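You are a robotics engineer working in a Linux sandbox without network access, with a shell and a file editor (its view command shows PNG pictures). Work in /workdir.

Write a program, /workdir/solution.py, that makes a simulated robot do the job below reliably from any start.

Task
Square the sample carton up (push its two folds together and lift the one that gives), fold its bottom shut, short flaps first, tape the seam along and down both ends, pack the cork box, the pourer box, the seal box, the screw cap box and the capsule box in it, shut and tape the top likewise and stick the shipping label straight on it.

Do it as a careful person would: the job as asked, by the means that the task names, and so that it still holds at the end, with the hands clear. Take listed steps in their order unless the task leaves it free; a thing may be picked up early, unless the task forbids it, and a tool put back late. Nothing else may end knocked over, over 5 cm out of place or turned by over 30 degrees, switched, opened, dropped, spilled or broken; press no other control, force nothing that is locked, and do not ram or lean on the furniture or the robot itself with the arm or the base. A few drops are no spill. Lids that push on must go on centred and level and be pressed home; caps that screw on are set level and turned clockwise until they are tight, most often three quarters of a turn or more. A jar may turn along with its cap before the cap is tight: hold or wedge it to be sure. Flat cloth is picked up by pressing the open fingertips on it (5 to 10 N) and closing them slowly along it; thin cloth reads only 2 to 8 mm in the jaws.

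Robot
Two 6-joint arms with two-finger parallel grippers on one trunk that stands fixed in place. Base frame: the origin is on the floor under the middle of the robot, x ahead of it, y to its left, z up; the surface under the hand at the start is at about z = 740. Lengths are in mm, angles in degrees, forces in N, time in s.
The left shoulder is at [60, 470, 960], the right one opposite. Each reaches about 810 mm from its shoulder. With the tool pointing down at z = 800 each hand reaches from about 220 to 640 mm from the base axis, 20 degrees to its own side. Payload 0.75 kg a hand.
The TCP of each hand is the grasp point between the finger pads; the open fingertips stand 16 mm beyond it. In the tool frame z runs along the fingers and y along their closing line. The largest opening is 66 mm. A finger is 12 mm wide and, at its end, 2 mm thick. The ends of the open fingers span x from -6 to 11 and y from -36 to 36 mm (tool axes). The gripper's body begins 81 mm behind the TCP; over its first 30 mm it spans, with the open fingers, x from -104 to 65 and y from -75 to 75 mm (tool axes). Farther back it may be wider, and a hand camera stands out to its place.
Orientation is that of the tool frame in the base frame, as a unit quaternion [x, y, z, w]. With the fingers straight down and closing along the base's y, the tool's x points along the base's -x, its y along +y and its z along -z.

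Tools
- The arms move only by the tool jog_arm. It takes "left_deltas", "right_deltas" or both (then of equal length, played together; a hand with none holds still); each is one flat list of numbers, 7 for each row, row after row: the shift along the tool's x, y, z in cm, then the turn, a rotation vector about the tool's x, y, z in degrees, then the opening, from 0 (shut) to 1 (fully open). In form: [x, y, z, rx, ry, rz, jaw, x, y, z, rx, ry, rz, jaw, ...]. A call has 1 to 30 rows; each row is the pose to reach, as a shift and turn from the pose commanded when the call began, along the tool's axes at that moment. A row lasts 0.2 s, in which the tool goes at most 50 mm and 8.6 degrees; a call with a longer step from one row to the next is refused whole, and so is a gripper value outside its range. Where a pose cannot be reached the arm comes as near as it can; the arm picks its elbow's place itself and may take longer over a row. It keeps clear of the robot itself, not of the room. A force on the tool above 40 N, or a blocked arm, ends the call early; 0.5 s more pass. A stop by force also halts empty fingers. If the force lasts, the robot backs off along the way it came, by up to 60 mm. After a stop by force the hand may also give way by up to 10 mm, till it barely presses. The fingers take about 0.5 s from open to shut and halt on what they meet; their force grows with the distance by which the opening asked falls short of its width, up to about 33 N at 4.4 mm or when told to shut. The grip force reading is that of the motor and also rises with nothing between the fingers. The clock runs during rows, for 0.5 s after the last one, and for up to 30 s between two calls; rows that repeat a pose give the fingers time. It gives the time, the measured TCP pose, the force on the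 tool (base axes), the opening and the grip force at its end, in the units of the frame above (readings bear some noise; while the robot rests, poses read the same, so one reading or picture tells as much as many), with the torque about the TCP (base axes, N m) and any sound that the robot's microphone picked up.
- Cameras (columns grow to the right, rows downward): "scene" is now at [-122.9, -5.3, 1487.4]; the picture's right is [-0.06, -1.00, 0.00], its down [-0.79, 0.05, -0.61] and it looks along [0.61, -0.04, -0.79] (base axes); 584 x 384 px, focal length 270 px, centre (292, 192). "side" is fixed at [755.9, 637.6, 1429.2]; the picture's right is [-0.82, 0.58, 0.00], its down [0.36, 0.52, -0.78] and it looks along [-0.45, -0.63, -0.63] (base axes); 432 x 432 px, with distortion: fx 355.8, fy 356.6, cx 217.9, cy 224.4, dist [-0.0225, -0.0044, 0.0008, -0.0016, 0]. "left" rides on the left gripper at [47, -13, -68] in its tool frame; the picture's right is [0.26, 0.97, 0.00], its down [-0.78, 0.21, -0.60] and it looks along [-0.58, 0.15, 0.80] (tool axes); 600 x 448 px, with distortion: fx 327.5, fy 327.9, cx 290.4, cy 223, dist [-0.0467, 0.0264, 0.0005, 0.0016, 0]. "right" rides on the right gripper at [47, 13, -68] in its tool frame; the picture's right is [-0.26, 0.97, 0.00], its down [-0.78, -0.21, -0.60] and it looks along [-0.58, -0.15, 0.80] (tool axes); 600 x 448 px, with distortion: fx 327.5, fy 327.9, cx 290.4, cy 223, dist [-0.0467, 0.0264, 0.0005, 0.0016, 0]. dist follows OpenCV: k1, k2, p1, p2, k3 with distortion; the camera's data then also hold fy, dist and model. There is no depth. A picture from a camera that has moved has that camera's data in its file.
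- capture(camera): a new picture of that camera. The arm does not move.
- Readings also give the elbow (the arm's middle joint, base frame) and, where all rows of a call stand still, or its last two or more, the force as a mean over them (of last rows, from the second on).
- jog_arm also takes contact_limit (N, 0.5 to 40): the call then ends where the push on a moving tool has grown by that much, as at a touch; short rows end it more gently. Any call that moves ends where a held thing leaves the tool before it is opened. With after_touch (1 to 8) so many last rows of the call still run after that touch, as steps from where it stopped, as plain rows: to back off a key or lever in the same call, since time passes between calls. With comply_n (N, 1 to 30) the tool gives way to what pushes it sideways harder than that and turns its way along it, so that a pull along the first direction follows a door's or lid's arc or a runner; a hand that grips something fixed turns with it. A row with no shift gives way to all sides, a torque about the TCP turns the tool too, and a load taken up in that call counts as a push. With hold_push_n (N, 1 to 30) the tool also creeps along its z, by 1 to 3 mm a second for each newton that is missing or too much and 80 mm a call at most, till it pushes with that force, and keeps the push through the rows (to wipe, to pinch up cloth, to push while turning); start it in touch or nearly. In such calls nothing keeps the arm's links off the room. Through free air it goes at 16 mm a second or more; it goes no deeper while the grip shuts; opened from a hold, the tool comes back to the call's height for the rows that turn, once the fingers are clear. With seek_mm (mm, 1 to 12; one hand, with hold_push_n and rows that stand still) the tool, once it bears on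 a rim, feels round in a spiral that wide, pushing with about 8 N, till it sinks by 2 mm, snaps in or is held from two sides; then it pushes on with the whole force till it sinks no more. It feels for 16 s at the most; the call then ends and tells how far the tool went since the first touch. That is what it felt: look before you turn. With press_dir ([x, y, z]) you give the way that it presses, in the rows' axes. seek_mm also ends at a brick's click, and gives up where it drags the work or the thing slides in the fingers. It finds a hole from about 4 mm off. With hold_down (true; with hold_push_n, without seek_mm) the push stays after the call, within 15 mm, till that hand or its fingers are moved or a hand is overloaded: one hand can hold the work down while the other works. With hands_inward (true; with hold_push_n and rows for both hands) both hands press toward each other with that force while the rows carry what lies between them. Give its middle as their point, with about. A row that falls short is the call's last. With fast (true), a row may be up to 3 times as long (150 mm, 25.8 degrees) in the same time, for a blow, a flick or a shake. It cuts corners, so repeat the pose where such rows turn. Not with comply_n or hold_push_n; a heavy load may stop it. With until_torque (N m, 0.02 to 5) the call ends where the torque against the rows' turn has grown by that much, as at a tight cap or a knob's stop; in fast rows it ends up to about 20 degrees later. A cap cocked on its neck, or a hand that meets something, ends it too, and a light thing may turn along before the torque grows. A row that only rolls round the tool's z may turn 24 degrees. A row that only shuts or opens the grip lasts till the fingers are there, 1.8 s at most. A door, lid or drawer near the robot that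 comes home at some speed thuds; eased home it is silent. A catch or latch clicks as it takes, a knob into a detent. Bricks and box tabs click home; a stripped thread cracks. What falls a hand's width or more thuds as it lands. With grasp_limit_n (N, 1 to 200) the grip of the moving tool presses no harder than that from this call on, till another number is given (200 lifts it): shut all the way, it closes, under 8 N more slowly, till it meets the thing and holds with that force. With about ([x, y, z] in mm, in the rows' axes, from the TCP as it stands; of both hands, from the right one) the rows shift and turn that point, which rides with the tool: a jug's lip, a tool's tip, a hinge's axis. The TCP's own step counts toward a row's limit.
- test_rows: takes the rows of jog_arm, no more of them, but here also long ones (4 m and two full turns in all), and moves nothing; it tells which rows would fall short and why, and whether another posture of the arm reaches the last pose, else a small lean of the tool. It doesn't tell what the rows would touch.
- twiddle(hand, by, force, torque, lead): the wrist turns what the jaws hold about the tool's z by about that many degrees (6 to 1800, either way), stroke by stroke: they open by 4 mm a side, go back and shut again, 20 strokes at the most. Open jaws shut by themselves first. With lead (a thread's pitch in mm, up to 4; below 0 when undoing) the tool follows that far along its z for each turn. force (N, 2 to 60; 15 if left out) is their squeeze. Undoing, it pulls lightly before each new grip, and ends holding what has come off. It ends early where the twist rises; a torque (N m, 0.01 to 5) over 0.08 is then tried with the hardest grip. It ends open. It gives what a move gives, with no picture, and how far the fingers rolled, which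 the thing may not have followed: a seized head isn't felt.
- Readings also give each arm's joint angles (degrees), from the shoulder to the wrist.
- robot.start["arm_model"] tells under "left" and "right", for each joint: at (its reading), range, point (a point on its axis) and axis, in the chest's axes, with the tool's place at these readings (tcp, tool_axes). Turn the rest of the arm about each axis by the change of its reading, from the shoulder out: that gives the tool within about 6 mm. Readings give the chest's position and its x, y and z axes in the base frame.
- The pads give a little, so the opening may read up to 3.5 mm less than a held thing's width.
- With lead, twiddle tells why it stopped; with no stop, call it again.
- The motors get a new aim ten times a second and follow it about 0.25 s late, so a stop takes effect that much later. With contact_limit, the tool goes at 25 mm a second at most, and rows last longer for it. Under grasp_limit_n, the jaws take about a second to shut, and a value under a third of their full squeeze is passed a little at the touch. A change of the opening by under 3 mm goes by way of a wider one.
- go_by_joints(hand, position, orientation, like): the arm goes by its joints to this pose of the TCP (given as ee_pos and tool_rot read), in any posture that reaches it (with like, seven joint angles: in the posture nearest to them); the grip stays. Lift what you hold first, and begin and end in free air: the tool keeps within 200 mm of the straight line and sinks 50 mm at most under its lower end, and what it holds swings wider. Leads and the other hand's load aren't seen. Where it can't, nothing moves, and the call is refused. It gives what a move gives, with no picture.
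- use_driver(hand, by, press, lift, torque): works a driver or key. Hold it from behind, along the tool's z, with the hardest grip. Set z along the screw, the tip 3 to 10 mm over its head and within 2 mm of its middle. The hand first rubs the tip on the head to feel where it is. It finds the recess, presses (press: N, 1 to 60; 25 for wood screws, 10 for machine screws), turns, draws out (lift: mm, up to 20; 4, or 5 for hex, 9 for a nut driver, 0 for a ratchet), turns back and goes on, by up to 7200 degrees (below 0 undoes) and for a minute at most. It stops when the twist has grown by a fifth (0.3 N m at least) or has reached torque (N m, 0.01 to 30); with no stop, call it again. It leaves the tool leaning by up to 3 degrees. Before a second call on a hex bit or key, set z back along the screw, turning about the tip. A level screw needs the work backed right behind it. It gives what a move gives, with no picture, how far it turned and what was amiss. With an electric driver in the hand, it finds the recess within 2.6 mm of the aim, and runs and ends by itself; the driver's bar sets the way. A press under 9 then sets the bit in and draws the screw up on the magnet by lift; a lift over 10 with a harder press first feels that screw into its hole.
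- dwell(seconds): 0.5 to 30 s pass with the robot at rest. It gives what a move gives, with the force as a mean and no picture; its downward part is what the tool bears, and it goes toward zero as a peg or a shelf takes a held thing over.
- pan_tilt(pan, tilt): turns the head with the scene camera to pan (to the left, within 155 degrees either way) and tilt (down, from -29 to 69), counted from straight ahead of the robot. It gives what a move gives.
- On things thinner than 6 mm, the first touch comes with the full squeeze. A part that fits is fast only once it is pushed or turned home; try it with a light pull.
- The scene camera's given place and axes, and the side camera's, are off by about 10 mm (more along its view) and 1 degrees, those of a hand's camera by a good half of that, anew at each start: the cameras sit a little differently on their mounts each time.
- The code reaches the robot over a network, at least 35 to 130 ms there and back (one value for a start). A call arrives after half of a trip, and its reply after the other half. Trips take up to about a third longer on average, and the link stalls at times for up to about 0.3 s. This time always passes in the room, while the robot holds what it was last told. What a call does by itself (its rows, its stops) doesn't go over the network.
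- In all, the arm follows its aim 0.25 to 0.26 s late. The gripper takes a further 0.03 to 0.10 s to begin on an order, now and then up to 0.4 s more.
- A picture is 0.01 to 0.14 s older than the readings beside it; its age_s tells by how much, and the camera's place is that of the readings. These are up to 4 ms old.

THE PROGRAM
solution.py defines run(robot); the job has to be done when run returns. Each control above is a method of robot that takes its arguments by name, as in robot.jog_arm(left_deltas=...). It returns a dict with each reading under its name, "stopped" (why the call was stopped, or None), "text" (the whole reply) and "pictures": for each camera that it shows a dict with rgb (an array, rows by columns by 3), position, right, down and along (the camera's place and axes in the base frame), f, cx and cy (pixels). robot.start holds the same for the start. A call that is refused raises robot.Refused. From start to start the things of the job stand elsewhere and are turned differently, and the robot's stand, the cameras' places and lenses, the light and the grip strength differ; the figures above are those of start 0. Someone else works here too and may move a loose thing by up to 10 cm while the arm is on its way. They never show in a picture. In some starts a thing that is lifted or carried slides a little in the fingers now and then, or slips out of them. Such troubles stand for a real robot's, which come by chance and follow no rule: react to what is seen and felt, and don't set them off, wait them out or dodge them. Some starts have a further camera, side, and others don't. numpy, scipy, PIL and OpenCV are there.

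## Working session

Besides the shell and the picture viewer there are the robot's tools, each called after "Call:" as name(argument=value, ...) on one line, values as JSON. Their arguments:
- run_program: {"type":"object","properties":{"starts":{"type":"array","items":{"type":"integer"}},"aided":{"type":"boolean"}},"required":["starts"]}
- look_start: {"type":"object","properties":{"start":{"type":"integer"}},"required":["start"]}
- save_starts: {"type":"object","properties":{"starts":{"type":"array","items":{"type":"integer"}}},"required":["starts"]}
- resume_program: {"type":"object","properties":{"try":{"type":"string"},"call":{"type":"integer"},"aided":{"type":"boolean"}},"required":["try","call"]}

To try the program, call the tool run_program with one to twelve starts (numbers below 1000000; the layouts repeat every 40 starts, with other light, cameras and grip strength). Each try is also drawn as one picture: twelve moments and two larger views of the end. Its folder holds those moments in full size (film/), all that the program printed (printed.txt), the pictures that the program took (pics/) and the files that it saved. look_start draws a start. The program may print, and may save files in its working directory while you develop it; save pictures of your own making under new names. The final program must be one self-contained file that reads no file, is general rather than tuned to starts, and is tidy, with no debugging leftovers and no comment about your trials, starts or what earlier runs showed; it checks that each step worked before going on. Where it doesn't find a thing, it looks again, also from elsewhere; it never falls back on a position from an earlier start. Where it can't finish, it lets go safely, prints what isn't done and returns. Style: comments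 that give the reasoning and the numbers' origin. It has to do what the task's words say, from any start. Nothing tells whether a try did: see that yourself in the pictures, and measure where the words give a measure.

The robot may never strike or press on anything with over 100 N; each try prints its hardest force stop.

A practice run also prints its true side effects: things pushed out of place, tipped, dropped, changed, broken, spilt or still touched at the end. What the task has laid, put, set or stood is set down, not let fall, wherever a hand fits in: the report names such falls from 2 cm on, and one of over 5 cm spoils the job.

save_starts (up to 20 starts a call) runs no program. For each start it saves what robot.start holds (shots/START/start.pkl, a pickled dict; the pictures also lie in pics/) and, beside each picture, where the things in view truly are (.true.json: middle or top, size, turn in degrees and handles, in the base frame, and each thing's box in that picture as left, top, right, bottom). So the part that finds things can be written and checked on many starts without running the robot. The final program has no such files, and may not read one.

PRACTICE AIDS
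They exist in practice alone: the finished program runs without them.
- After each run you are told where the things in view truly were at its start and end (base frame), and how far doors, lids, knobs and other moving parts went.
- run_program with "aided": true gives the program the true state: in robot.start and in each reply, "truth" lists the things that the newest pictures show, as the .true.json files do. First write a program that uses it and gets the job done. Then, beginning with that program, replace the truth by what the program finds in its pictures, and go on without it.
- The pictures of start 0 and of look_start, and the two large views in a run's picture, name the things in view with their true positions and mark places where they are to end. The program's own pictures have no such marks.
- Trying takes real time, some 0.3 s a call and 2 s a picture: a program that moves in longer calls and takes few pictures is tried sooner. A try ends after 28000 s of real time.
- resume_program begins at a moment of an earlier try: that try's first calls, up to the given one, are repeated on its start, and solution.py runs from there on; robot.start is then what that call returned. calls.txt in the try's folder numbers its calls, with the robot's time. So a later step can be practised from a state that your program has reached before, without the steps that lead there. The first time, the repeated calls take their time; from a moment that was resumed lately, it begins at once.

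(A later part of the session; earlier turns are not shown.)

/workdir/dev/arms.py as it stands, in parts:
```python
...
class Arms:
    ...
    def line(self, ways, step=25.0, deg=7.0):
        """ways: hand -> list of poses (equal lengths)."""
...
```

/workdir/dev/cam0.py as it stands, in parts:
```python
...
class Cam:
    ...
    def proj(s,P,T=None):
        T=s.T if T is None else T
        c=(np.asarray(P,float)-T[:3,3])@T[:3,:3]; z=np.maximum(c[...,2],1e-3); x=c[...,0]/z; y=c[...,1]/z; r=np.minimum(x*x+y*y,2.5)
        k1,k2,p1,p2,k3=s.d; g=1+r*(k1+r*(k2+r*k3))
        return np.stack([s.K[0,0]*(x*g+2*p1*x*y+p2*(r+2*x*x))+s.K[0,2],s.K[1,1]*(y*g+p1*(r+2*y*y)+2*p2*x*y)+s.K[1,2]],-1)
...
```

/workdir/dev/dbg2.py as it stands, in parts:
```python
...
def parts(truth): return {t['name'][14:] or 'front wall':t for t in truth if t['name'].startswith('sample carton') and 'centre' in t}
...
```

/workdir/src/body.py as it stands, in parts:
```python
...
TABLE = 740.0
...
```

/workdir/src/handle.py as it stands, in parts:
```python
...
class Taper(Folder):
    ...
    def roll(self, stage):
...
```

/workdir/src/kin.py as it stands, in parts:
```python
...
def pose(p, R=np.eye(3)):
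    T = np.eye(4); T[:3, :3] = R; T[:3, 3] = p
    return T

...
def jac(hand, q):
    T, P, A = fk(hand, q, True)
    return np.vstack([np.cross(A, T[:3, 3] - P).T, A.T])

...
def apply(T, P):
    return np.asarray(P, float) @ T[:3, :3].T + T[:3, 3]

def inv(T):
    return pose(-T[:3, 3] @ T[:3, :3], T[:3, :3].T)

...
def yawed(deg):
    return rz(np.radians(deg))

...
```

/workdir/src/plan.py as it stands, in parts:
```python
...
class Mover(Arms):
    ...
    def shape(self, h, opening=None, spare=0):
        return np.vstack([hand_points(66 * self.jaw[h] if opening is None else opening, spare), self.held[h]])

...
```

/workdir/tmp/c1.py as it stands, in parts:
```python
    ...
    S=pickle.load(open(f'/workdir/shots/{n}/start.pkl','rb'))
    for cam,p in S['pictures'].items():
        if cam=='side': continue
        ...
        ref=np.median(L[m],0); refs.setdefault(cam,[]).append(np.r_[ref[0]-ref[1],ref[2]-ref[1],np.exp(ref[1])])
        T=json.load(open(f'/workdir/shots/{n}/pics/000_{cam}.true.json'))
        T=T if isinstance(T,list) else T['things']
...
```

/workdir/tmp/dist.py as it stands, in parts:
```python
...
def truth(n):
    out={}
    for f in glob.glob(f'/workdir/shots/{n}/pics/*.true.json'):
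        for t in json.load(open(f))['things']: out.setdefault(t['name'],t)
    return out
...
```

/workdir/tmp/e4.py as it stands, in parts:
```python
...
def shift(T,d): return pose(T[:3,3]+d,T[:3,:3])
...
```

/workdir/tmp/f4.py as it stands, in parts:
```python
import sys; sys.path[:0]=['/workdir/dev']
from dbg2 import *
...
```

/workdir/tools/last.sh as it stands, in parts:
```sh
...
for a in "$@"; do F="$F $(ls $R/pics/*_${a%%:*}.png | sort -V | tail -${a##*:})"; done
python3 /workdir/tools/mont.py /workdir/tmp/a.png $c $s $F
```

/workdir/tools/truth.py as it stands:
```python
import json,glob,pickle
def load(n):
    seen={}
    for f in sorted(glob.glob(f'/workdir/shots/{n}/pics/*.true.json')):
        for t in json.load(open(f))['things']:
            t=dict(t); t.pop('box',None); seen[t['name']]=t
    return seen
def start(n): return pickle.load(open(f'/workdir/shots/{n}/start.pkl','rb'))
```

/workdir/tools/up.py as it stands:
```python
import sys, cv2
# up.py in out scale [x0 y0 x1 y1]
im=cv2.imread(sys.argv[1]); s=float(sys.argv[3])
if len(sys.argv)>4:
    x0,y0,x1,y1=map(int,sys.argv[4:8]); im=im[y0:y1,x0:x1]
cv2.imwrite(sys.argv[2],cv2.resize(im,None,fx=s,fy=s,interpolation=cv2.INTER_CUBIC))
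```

View /workdir/tmp/a.png

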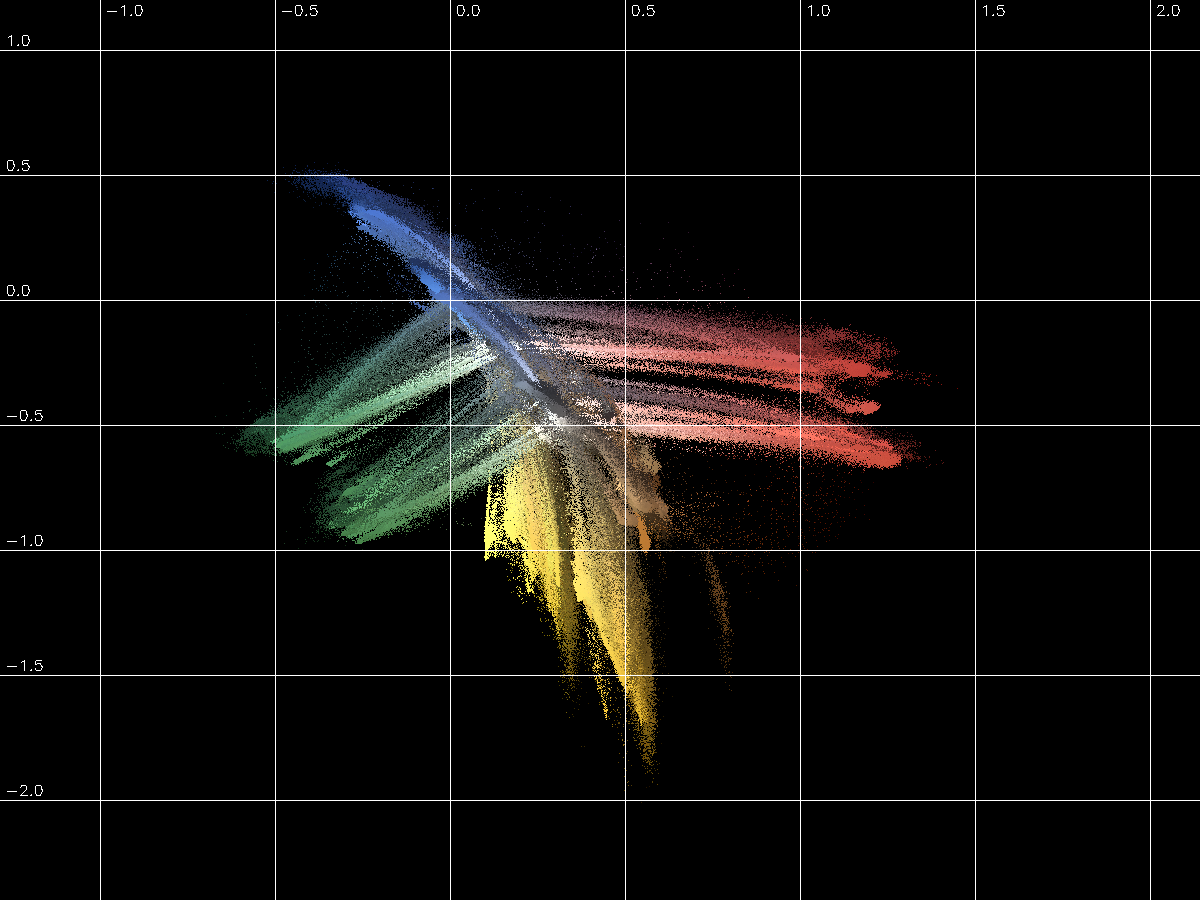

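```bash
cd /workdir; cat > tmp/c2.py <<'E'
import sys,pickle,json,cv2,numpy as np
sys.path[:0]=['/workdir/dev','/workdir/tools']
from cam0 import Cam
import truth
np.set_printoptions(precision=2,suppress=True,linewidth=200)
plot=np.zeros((900,1200,3),np.uint8); refs={}; st={}
g=np.stack(np.meshgrid(np.arange(270,620,8.),np.arange(-750,360,8.),[740.]),-1).reshape(-1,3)
for n in range(40):
    S=truth.start(n); TT=truth.load(n)
    for cam,p in S['pictures'].items():
        if cam=='side': continue
        c=Cam(p); f=cv2.GaussianBlur(p['rgb'].astype(np.float32),(0,0),0.8)+4; L=np.log(f); F=np.dstack([L[...,0]-L[...,1],L[...,2]-L[...,1],L[...,1]])
        px=c.proj(g).round().astype(int); px=px[(px>=0).all(1)&(px[:,0]<f.shape[1])&(px[:,1]<f.shape[0])]
        v=F[px[:,1],px[:,0]]; v=v[(v[:,1]-v[:,0]>0.08)&(v[:,1]-v[:,0]<0.6)&(v[:,2]>np.log(60))]
        if len(v)<100: continue
        ref=np.median(v,0); refs.setdefault(cam,[]).append(ref); st.setdefault('table',[]).append(v-ref)
        sel=np.zeros(f.shape[:2],bool)
        for t in json.load(open(f'/workdir/shots/{n}/pics/000_{cam}.true.json'))['things']:
            if 'box' in t: l,u,r,d=[int(max(0,x)) for x in t['box']]; sel[u:d,l:r]=True
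        sel&=(f.max(2)>55)&(np.abs(cv2.Laplacian(cv2.GaussianBlur(f,(0,0),1),-1)).max(2)<2.5)
        x=((F[...,0]-ref[0])[sel]*350+450).astype(int).clip(0,1199); y=(300-(F[...,1]-ref[1])[sel]*250).astype(int).clip(0,899)
        plot[y,x]=p['rgb'][sel][:,::-1]
for k,v in refs.items(): v=np.array(v); print(k,len(v),v.mean(0),v.std(0),v.min(0),v.max(0))
print(np.percentile(np.vstack(st['table']),[1,5,50,95,99],axis=0))
for a in np.arange(-1,2.1,.25): cv2.line(plot,(int(450+a*350),0),(int(450+a*350),899),(155,155,155),1); cv2.putText(plot,str(a),(int(455+a*350),15),0,.5,(255,255,255))
for b in np.arange(-2,1.1,.25): cv2.line(plot,(0,int(300-b*250)),(1199,int(300-b*250)),(155,155,155),1); cv2.putText(plot,str(b),(5,int(295-b*250)),0,.5,(255,255,255))
cv2.imwrite('/workdir/tmp/a.png',plot)
E
python3 tmp/c2.py
```

```text
scene 40 [-0.12  0.12  4.9 ] [0.03 0.03 0.12] [-0.2   0.04  4.68] [-0.06  0.21  5.18]
right 40 [-0.11  0.12  4.85] [0.04 0.03 0.11] [-0.23  0.07  4.57] [-0.02  0.22  5.13]
left 39 [-0.1   0.12  4.93] [0.04 0.04 0.11] [-0.19  0.04  4.64] [-0.02  0.2   5.16]
[[-0.35 -0.43 -0.63]
 [-0.02 -0.03 -0.37]
 [ 0.    0.    0.  ]
 [ 0.04  0.02  0.13]
 [ 0.09  0.12  0.19]]
```

View /workdir/tmp/a.png

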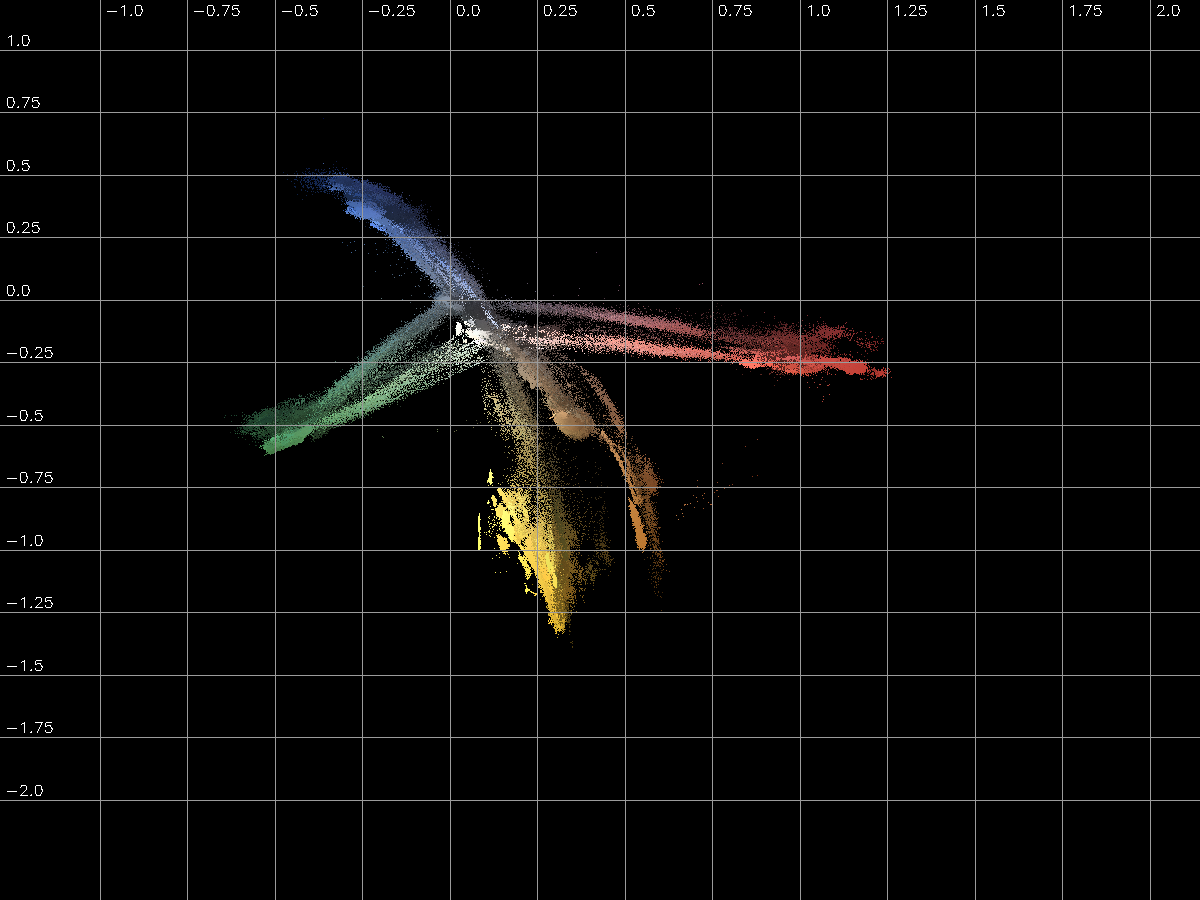

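```bash
cd /workdir; cat > src/sight.py <<'E'
from body import *
import cv2
from collections import namedtuple
from itertools import product
from scipy.ndimage import map_coordinates
from scipy.optimize import least_squares

# Each colour as (log red/green, log blue/green), counted from the table's blue: that cancels the light and the camera's cast.
TINTS = (("table", 0, 0), ("table", -0.03, 0.07), ("white", 0.1, -0.14), ("white", 0.16, -0.2), ("card", 0.35, -0.49), ("card", 0.3, -0.4),
         ("tape", 0.55, -0.75), ("tape", 0.55, -1.0), ("red", 0.8, -0.2), ("red", 1.15, -0.25), ("yellow", 0.13, -0.8), ("yellow", 0.28, -1.1),
         ("green", -0.42, -0.45), ("blue", -0.22, 0.36))
KINDS = ("hidden", "dark", "table", "white", "card", "tape", "red", "yellow", "green", "blue")

Part = namedtuple("Part", "colours corners loose", defaults=((),))
Fit = namedtuple("Fit", "x support spread")

def corners(*ranges):
    return np.array(list(product(*ranges)), float)

def cuboid(size):
    return corners(*[(-s / 2, s / 2) for s in size])

def moved(T, parts):
    return [part._replace(corners=apply(T, part.corners)) for part in parts]

def on_table(x, z=0):
    return pose([x[0], x[1], TABLE + z], yawed(x[2]))

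class View:
    """A picture with its camera's pose and each pixel's kind. `blockers` are clusters of points on the robot, which hide what is behind them."""
    def __init__(self, picture, T, blockers, casts, camera):
        self.T, self.camera = T, camera
        self.focus, self.centre = np.array([picture["f"], picture.get("fy", picture["f"])]), np.array([picture["cx"], picture["cy"]])
        self.dist = picture.get("dist", (0, 0, 0, 0, 0))
        self.rgb = cv2.GaussianBlur(np.asarray(picture["rgb"], np.float32), (0, 0), 0.7)
        log = np.log(self.rgb + 4)
        tint, light = log[..., [0, 2]] - log[..., [1]], log[..., 1]
        px = self.pixels(np.stack(np.meshgrid(np.arange(270, 620, 6.0), np.arange(-750, 360, 6.0), TABLE), -1).reshape(-1, 3))
        t, l = (m[px[1], px[0]] for m in (tint, light))
        blue = px[2] & (np.abs(t[:, 1] - t[:, 0] - 0.3) < 0.22) & (l > 4.2)
        if camera not in casts and blue.sum() > 300:
            casts[camera] = np.median(t[blue], 0), np.median(l[blue])
        cast, level = casts.get(camera, ((-0.11, 0.12), 4.9))
        tint, self.light = tint - cast, log.max(2) - level - 0.12
        nearest = np.argmin([(tint[..., 0] - a) ** 2 + (tint[..., 1] - b) ** 2 for _, a, b in TINTS], 0)
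        self.kind = np.array([KINDS.index(name) for name, *_ in TINTS], np.uint8)[nearest]
        self.kind[(self.light < -1.35) | self.shows("white", "table") & (self.light < -0.7)] = KINDS.index("dark")
        self.hide(blockers, self.shows("dark") | self.shows("white") & (self.light < 0.1))

    def shows(self, *kinds):
        return np.isin(self.kind, [KINDS.index(kind) for kind in kinds])

    def hide(self, clusters, where=True):
        mask = np.zeros_like(self.kind)
        for P in clusters:
            P = P[(P - self.T[:3, 3]) @ self.T[:3, 2] > 8]
            if len(P) > 2:
                cv2.fillConvexPoly(mask, cv2.convexHull(np.clip(self.project(P), -9e3, 9e3).astype(np.int32)), 1)
        self.kind[(mask > 0) & where] = KINDS.index("hidden")

    def project(self, P, T=None):
        T = self.T if T is None else T
        c = (P - T[:3, 3]) @ T[:3, :3]
        x, y = (c[..., i] / np.maximum(c[..., 2], 1) for i in (0, 1))
        r, (k1, k2, p1, p2, k3) = np.minimum(x * x + y * y, 2), self.dist
        g = 1 + r * (k1 + r * (k2 + r * k3))
        return np.stack([x * g + 2 * p1 * x * y + p2 * (r + 2 * np.minimum(x * x, 2)), y * g + p1 * (r + 2 * np.minimum(y * y, 2)) + 2 * p2 * x * y], -1) * self.focus + self.centre

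    def within(self, px):
        col, row = np.moveaxis(np.round(np.clip(px, -1e4, 1e4)).astype(int), -1, 0)
        inside = (col >= 0) & (row >= 0) & (col < self.rgb.shape[1]) & (row < self.rgb.shape[0])
        return col * inside, row * inside, inside

    def pixels(self, P):
        col, row, inside = self.within(self.project(P))
        return col, row, inside & ((P - self.T[:3, 3]) @ self.T[:3, 2] > 10)

    def kinds_at(self, P):
        col, row, inside = self.pixels(P)
        return self.kind[row, col] * inside

    def share(self, P, *kinds):
        """Of these points, how many are in sight, and what part of those shows one of the kinds."""
        found = self.kinds_at(P)
        seen = np.count_nonzero(found)
        return seen, np.isin(found, [KINDS.index(kind) for kind in kinds]).sum() / max(seen, 1)

    def outline(self, parts):
        """Places along the parts' joint outline, as weights on their stacked corners, with the outward normal in the picture and the part's number."""
        V = np.vstack([part.corners for part in parts])
        c = (V - self.T[:3, 3]) @ self.T[:3, :3]
        if c[:, 2].min() < 10:
            return np.zeros((0, len(V))), np.zeros((0, 2)), np.zeros(0, int)
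        flat, first = c[:, :2] / c[:, 2:] * self.focus, np.cumsum([0] + [len(part.corners) for part in parts])
        rings = [a + cv2.convexHull(flat[a:b].astype(np.float32), returnPoints=False)[:, 0] for a, b in zip(first, first[1:])]
        sides = []
        for ring in rings:
            along = flat[np.roll(ring, -1)] - flat[ring]
            sides.append(along[:, ::-1] * [1, -1] / (np.linalg.norm(along, axis=1, keepdims=True) + 1e-9))
        weights, normals, owners = [np.zeros((0, len(V)))], [], []
        for k, (ring, outward) in enumerate(zip(rings, sides)):
            for i, j, normal in zip(ring, np.roll(ring, -1), outward):
                if i - first[k] in parts[k].loose or j - first[k] in parts[k].loose:
                    continue
                n = int(min(np.linalg.norm(flat[i] - flat[j]), np.linalg.norm(V[i] - V[j])) / 3.5 + 0.5)
                W = np.zeros((n, len(V)))
                W[:, j] = (np.arange(n) + 0.5) / max(n, 1)
                W[:, i] = 1 - W[:, j]
                p = (W @ c)[:, :2] / (W @ c)[:, 2:] * self.focus + 0.05 * normal
                covered = [((p[:, None] - flat[other]) * s).sum(2).max(1) < 0 for other, s in zip(rings, sides)]
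                W = W[~np.any(covered, 0)]
                weights.append(W)
                normals += [normal] * len(W)
                owners += [k] * len(W)
        return np.vstack(weights), np.reshape(normals, (-1, 2)), np.array(owners, int)

    def edges(self, parts, reach):
        """Look across the expected outline, `reach` pixels either way, for the nearest place where the part's colour ends."""
        W, normals, owners = self.outline(parts)
        expected = self.project(W @ np.vstack([part.corners for part in parts]))
        steps = np.arange(-reach - 4, reach + 5)
        col, row, inside = self.within(expected[:, None] + steps[:, None] * normals[:, None])
        kind = self.kind[row, col] * inside
        own = np.array([[name in part.colours for name in KINDS] for part in parts])[owners[:, None], kind]
        other, at = ~own & (kind > 0), np.arange(3, len(steps) - 4)
        ends = own[:, at] & own[:, at - 1] & own[:, at - 2] & ~own[:, at + 1] & other[:, at + 2] & other[:, at + 3] & (kind[:, at + 4] > 0)
        in_sight = (kind[:, reach + 1:reach + 9] > 0).all(1)
        found = ends.any(1)
        rough = steps[at[np.argmin(np.abs(steps[at] + 0.5) + 999 * ~ends, 1)]] + 0.5
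        # The edge lies where the colour is halfway from the inner to the outer one, which blur does not shift.
        fine = np.linspace(-3, 3, 13)
        line = expected[:, None] + (rough[:, None] + fine)[..., None] * normals[:, None]
        rgb = np.stack([map_coordinates(self.rgb[..., c], (line[..., 1], line[..., 0]), order=1, mode="nearest") for c in range(3)], -1)
        rgb -= 0.7 * rgb.mean(2, keepdims=True)
        step = rgb[:, :2].mean(1) - rgb[:, -2:].mean(1)
        level = np.einsum("ijk,ik->ij", rgb - rgb[:, -2:].mean(1, keepdims=True), step) / ((step ** 2).sum(1, keepdims=True) + 1e-6)
        at_edge = expected + (rough - 3.25 + 0.5 * np.clip(3 * level - 1, 0, 1).sum(1))[:, None] * normals
        return W[found], normals[found], at_edge[found], np.count_nonzero(in_sight | found)

def refine(views, shape, x, leeway, reaches=(14, 6, 3), cameras=None):
    """Fit x so that the outline of shape(x) lies on the pictures' edges. leeway: how far each number may be off; cameras(x): their poses, where x holds these too."""
    x = np.array(x, float)
    first = x if cameras is None else 0 * x
    for reach in reaches:
        for view, T in zip(views, cameras(x) if cameras else ()):
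            view.T = T
        found = [view.edges(shape(x), reach) for view in views]

        def misfit(x):
            V = np.vstack([part.corners for part in shape(x)])
            poses = cameras(x) if cameras else [view.T for view in views]
            return np.concatenate([((view.project(W @ V, T) - px) * normals).sum(1) for view, T, (W, normals, px, _) in zip(views, poses, found)])

        # Neighbouring edge points err alike, so each counts as if it were 2.5 pixels uncertain.
        soft = max(reach / 4, 1.0)
        tamed = lambda r: np.sign(r) * soft * np.sqrt(np.log1p((r / soft) ** 2)) / 2.5
        result = least_squares(lambda x: np.r_[tamed(misfit(x)), (x - first) / leeway], x, x_scale=leeway, max_nfev=12)
        x = result.x
    support = np.count_nonzero(np.abs(misfit(x)) < 1.6) / max(sum(count for *_, count in found), 12)
    return Fit(x, support, np.sqrt(np.diag(np.linalg.inv(result.jac.T @ result.jac))))

def candidates(views, parts, area, yaws, count):
    """Rough places (x, y, yaw) at which the thing's surface shows its own colour in most pictures, and the table's in none."""
    cell, (low, high) = 5.0, np.transpose(area)
    points = []
    for part in parts:
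        V, rng = part.corners, np.random.default_rng(0)
        mix = np.vstack([np.eye(len(V)), rng.dirichlet(np.full(len(V), 1.2 / len(V)), 50)])
        P = V.mean(0) + 0.88 * (mix @ V - V.mean(0))
        levels = np.linspace(P[:, 2].min(), P[:, 2].max(), 2 + int(np.ptp(P[:, 2]) / 40))
        points += [(part.colours, levels[np.argmin(np.abs(levels - p[2]))], p[:2]) for p in P]
    pad = int(max(np.linalg.norm(p) for *_, p in points) / cell) + 2
    size = ((high - low) / cell).astype(int) + 1
    grid = low + cell * (np.moveaxis(np.indices(size + 2 * pad), 0, -1) - pad)
    maps = {}
    for colours, z in {point[:2] for point in points}:
        worth = np.array([1.0 if kind in colours else 0 if kind == "hidden" else -1.0 if kind == "table" else -0.25 for kind in KINDS], np.float32)
        maps[colours, z] = sum(worth[view.kinds_at(np.dstack([grid, np.full(grid.shape[:2], TABLE + z)]))] for view in views)
    score = np.zeros((len(yaws), *size), np.float32)
    for k, yaw in enumerate(yaws):
        R = yawed(yaw)[:2, :2]
        for colours, z, p in points:
            i, j = np.round(R @ p / cell).astype(int) + pad
            score[k] += maps[colours, z][i:i + size[0], j:j + size[1]]
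    for _ in range(count):
        k, i, j = np.unravel_index(score.argmax(), score.shape)
        if score[k, i, j] < 0.1 * len(points):
            return
        yield np.r_[low + cell * np.array([i, j]), yaws[k]]
        score[:, max(i - 7, 0):i + 8, max(j - 7, 0):j + 8] = -1

def find(views, parts, area, yaws, count=3, reaches=(10, 5, 3)):
    """The best fit of a thing that stands on the table within this area, or None."""
    best = None
    for x in candidates(views, parts, area, yaws, count):
        fit = refine(views, lambda x: moved(on_table(x), parts), x, np.array([15, 15, 15.0]), reaches)
        best = fit if best is None or fit.support > best.support else best
        if best.support > 0.7:
            break
    return best
E
python3 - <<'E'
import sys; sys.path[:0]=['/workdir/tools']
import truth
t=truth.load(0)
for k in t:
    if 'carton ' not in k: print(t[k])
print(truth.start(0).keys()); print({k:v for k,v in truth.start(0)['pictures']['scene'].items() if k!='rgb'})
E
python3 tools/up.py shots/0/pics/000_side.png tmp/a.png 3 0 100 432 400
```

```text
{'name': 'sample carton', 'centre': [426.0, -107.0, 742.0], 'size': [240.0, 101.0, 4.0], 'yaw': -108.0, 'tilt': 0, 'foot_top_z': [740.0, 743.0]}
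{'name': 'cork box', 'centre': [229.0, 158.0, 759.0], 'size': [90.0, 50.0, 38.0], 'yaw': 21.0, 'tilt': 0, 'foot_top_z': [740.0, 778.0]}
{'name': 'pourer box', 'centre': [383.0, 354.0, 760.0], 'size': [100.0, 48.0, 40.0], 'yaw': -151.0, 'tilt': 0, 'foot_top_z': [740.0, 780.0]}
{'name': 'seal box', 'centre': [417.0, 112.0, 757.0], 'size': [70.0, 45.0, 34.0], 'yaw': 176.0, 'tilt': 0, 'foot_top_z': [740.0, 774.0]}
{'name': 'screw cap box', 'centre': [248.0, 298.0, 758.0], 'size': [92.0, 50.0, 36.0], 'yaw': -143.0, 'tilt': 0, 'foot_top_z': [740.0, 776.0]}
{'name': 'capsule box', 'centre': [383.0, 199.0, 760.0], 'size': [85.0, 42.0, 40.0], 'yaw': -72.0, 'tilt': 0, 'foot_top_z': [740.0, 780.0]}
{'name': 'shipping label', 'centre': [536.0, 148.0, 815.0], 'size': [76.0, 114.0, 0.0], 'yaw': -63.0, 'tilt': 0, 'foot_top_z': [814.0, 816.0]}
{'name': 'red tape gun', 'centre': [417.0, -508.0, 769.0], 'size': [307.0, 125.0, 58.0], 'yaw': 29.0, 'tilt': 0, 'foot_top_z': [740.0, 798.0], 'handles': [[344.0, -568.0, 769.0]]}
{'name': 'label feeder', 'centre': [559.0, 160.0, 777.0], 'size': [120.0, 118.0, 75.0], 'yaw': -63.0, 'tilt': 0, 'foot_top_z': [740.0, 815.0]}
{'name': 'leaflet', 'centre': [709.0, -293.0, 873.0], 'size': [420.0, 193.0, 265.0], 'yaw': -88.0, 'tilt': 0, 'foot_top_z': [740.0, 1005.0]}
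dict_keys(['stopped', 'text', 't', 'left_ee_pos', 'left_tool_rot', 'left_force', 'left_wrist_torque', 'left_opening', 'left_gripper_force', 'left_joint angles', 'left_elbow', 'right_ee_pos', 'right_tool_rot', 'right_force', 'right_wrist_torque', 'right_opening', 'right_gripper_force', 'right_joint angles', 'right_elbow', 'chest position', 'chest axes', 'head pan, tilt', 'pictures', 'arm_model'])
{'position': array([-122.9,   -5.3, 1487.4]), 'right': array([-0.063, -0.998,  0.   ]), 'down': array([-0.788 ,  0.0498, -0.6137]), 'along': array([ 0.6125, -0.0387, -0.7895]), 'f': 269.6, 'cx': 292.0, 'cy': 192.0, 'age_s': 0.021}
```

View /workdir/tmp/a.png

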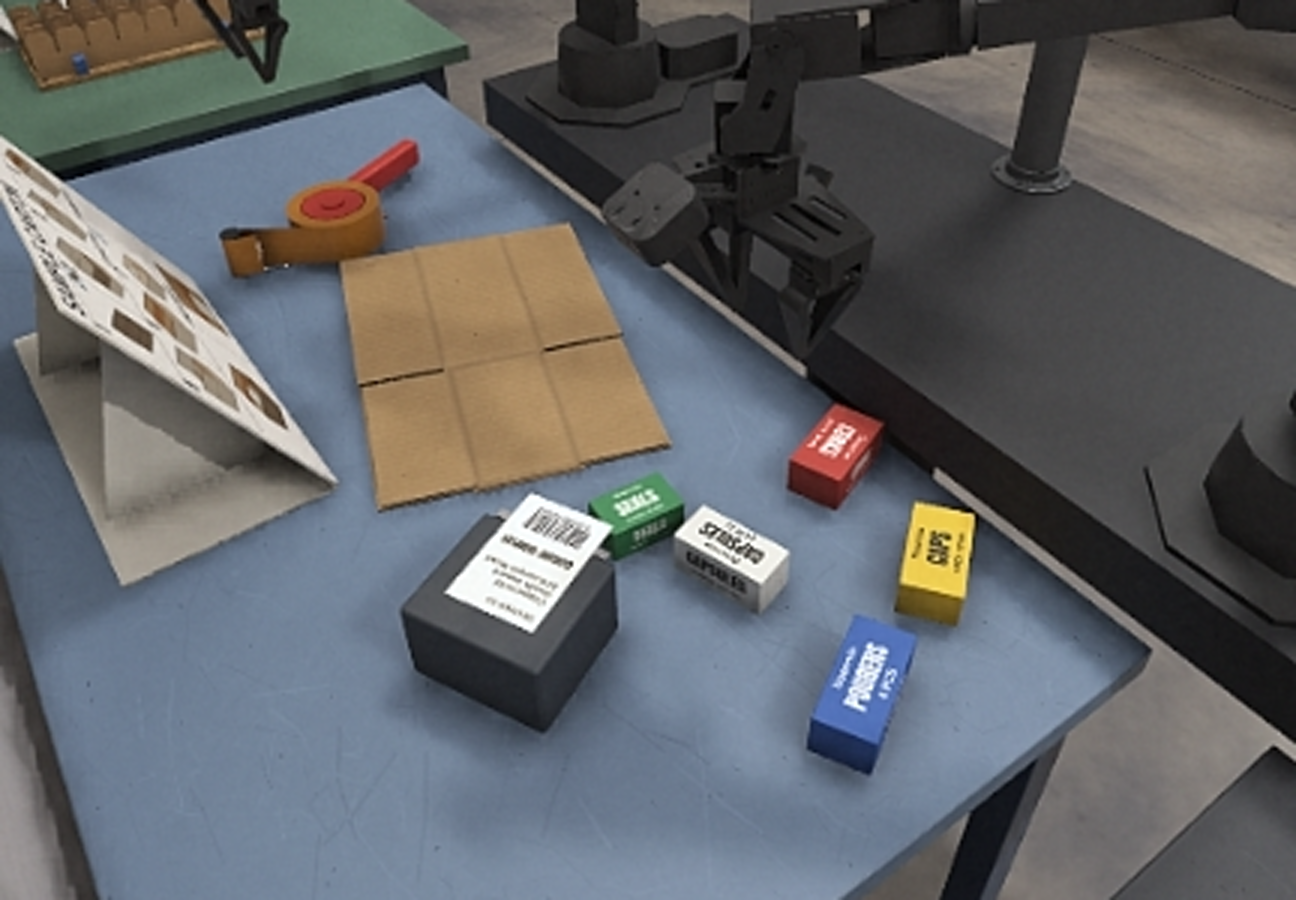

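```bash
cd /workdir; ls; wc -l src/*.py dev/*.py
```

```text
ck
dev
pics
runs
shots
solution.py
src
start0
tmp
tools
  149 src/arms.py
   95 src/body.py
   62 src/carry.py
   66 src/flaps.py
   93 src/handle.py
  119 src/kin.py
   49 src/label.py
  135 src/pack.py
  122 src/plan.py
  200 src/sight.py
   59 dev/arm0.py
  154 dev/arms.py
   55 dev/body.py
   30 dev/cam0.py
   88 dev/dbg.py
  102 dev/dbg2.py
   89 dev/kin.py
 1667 total
```

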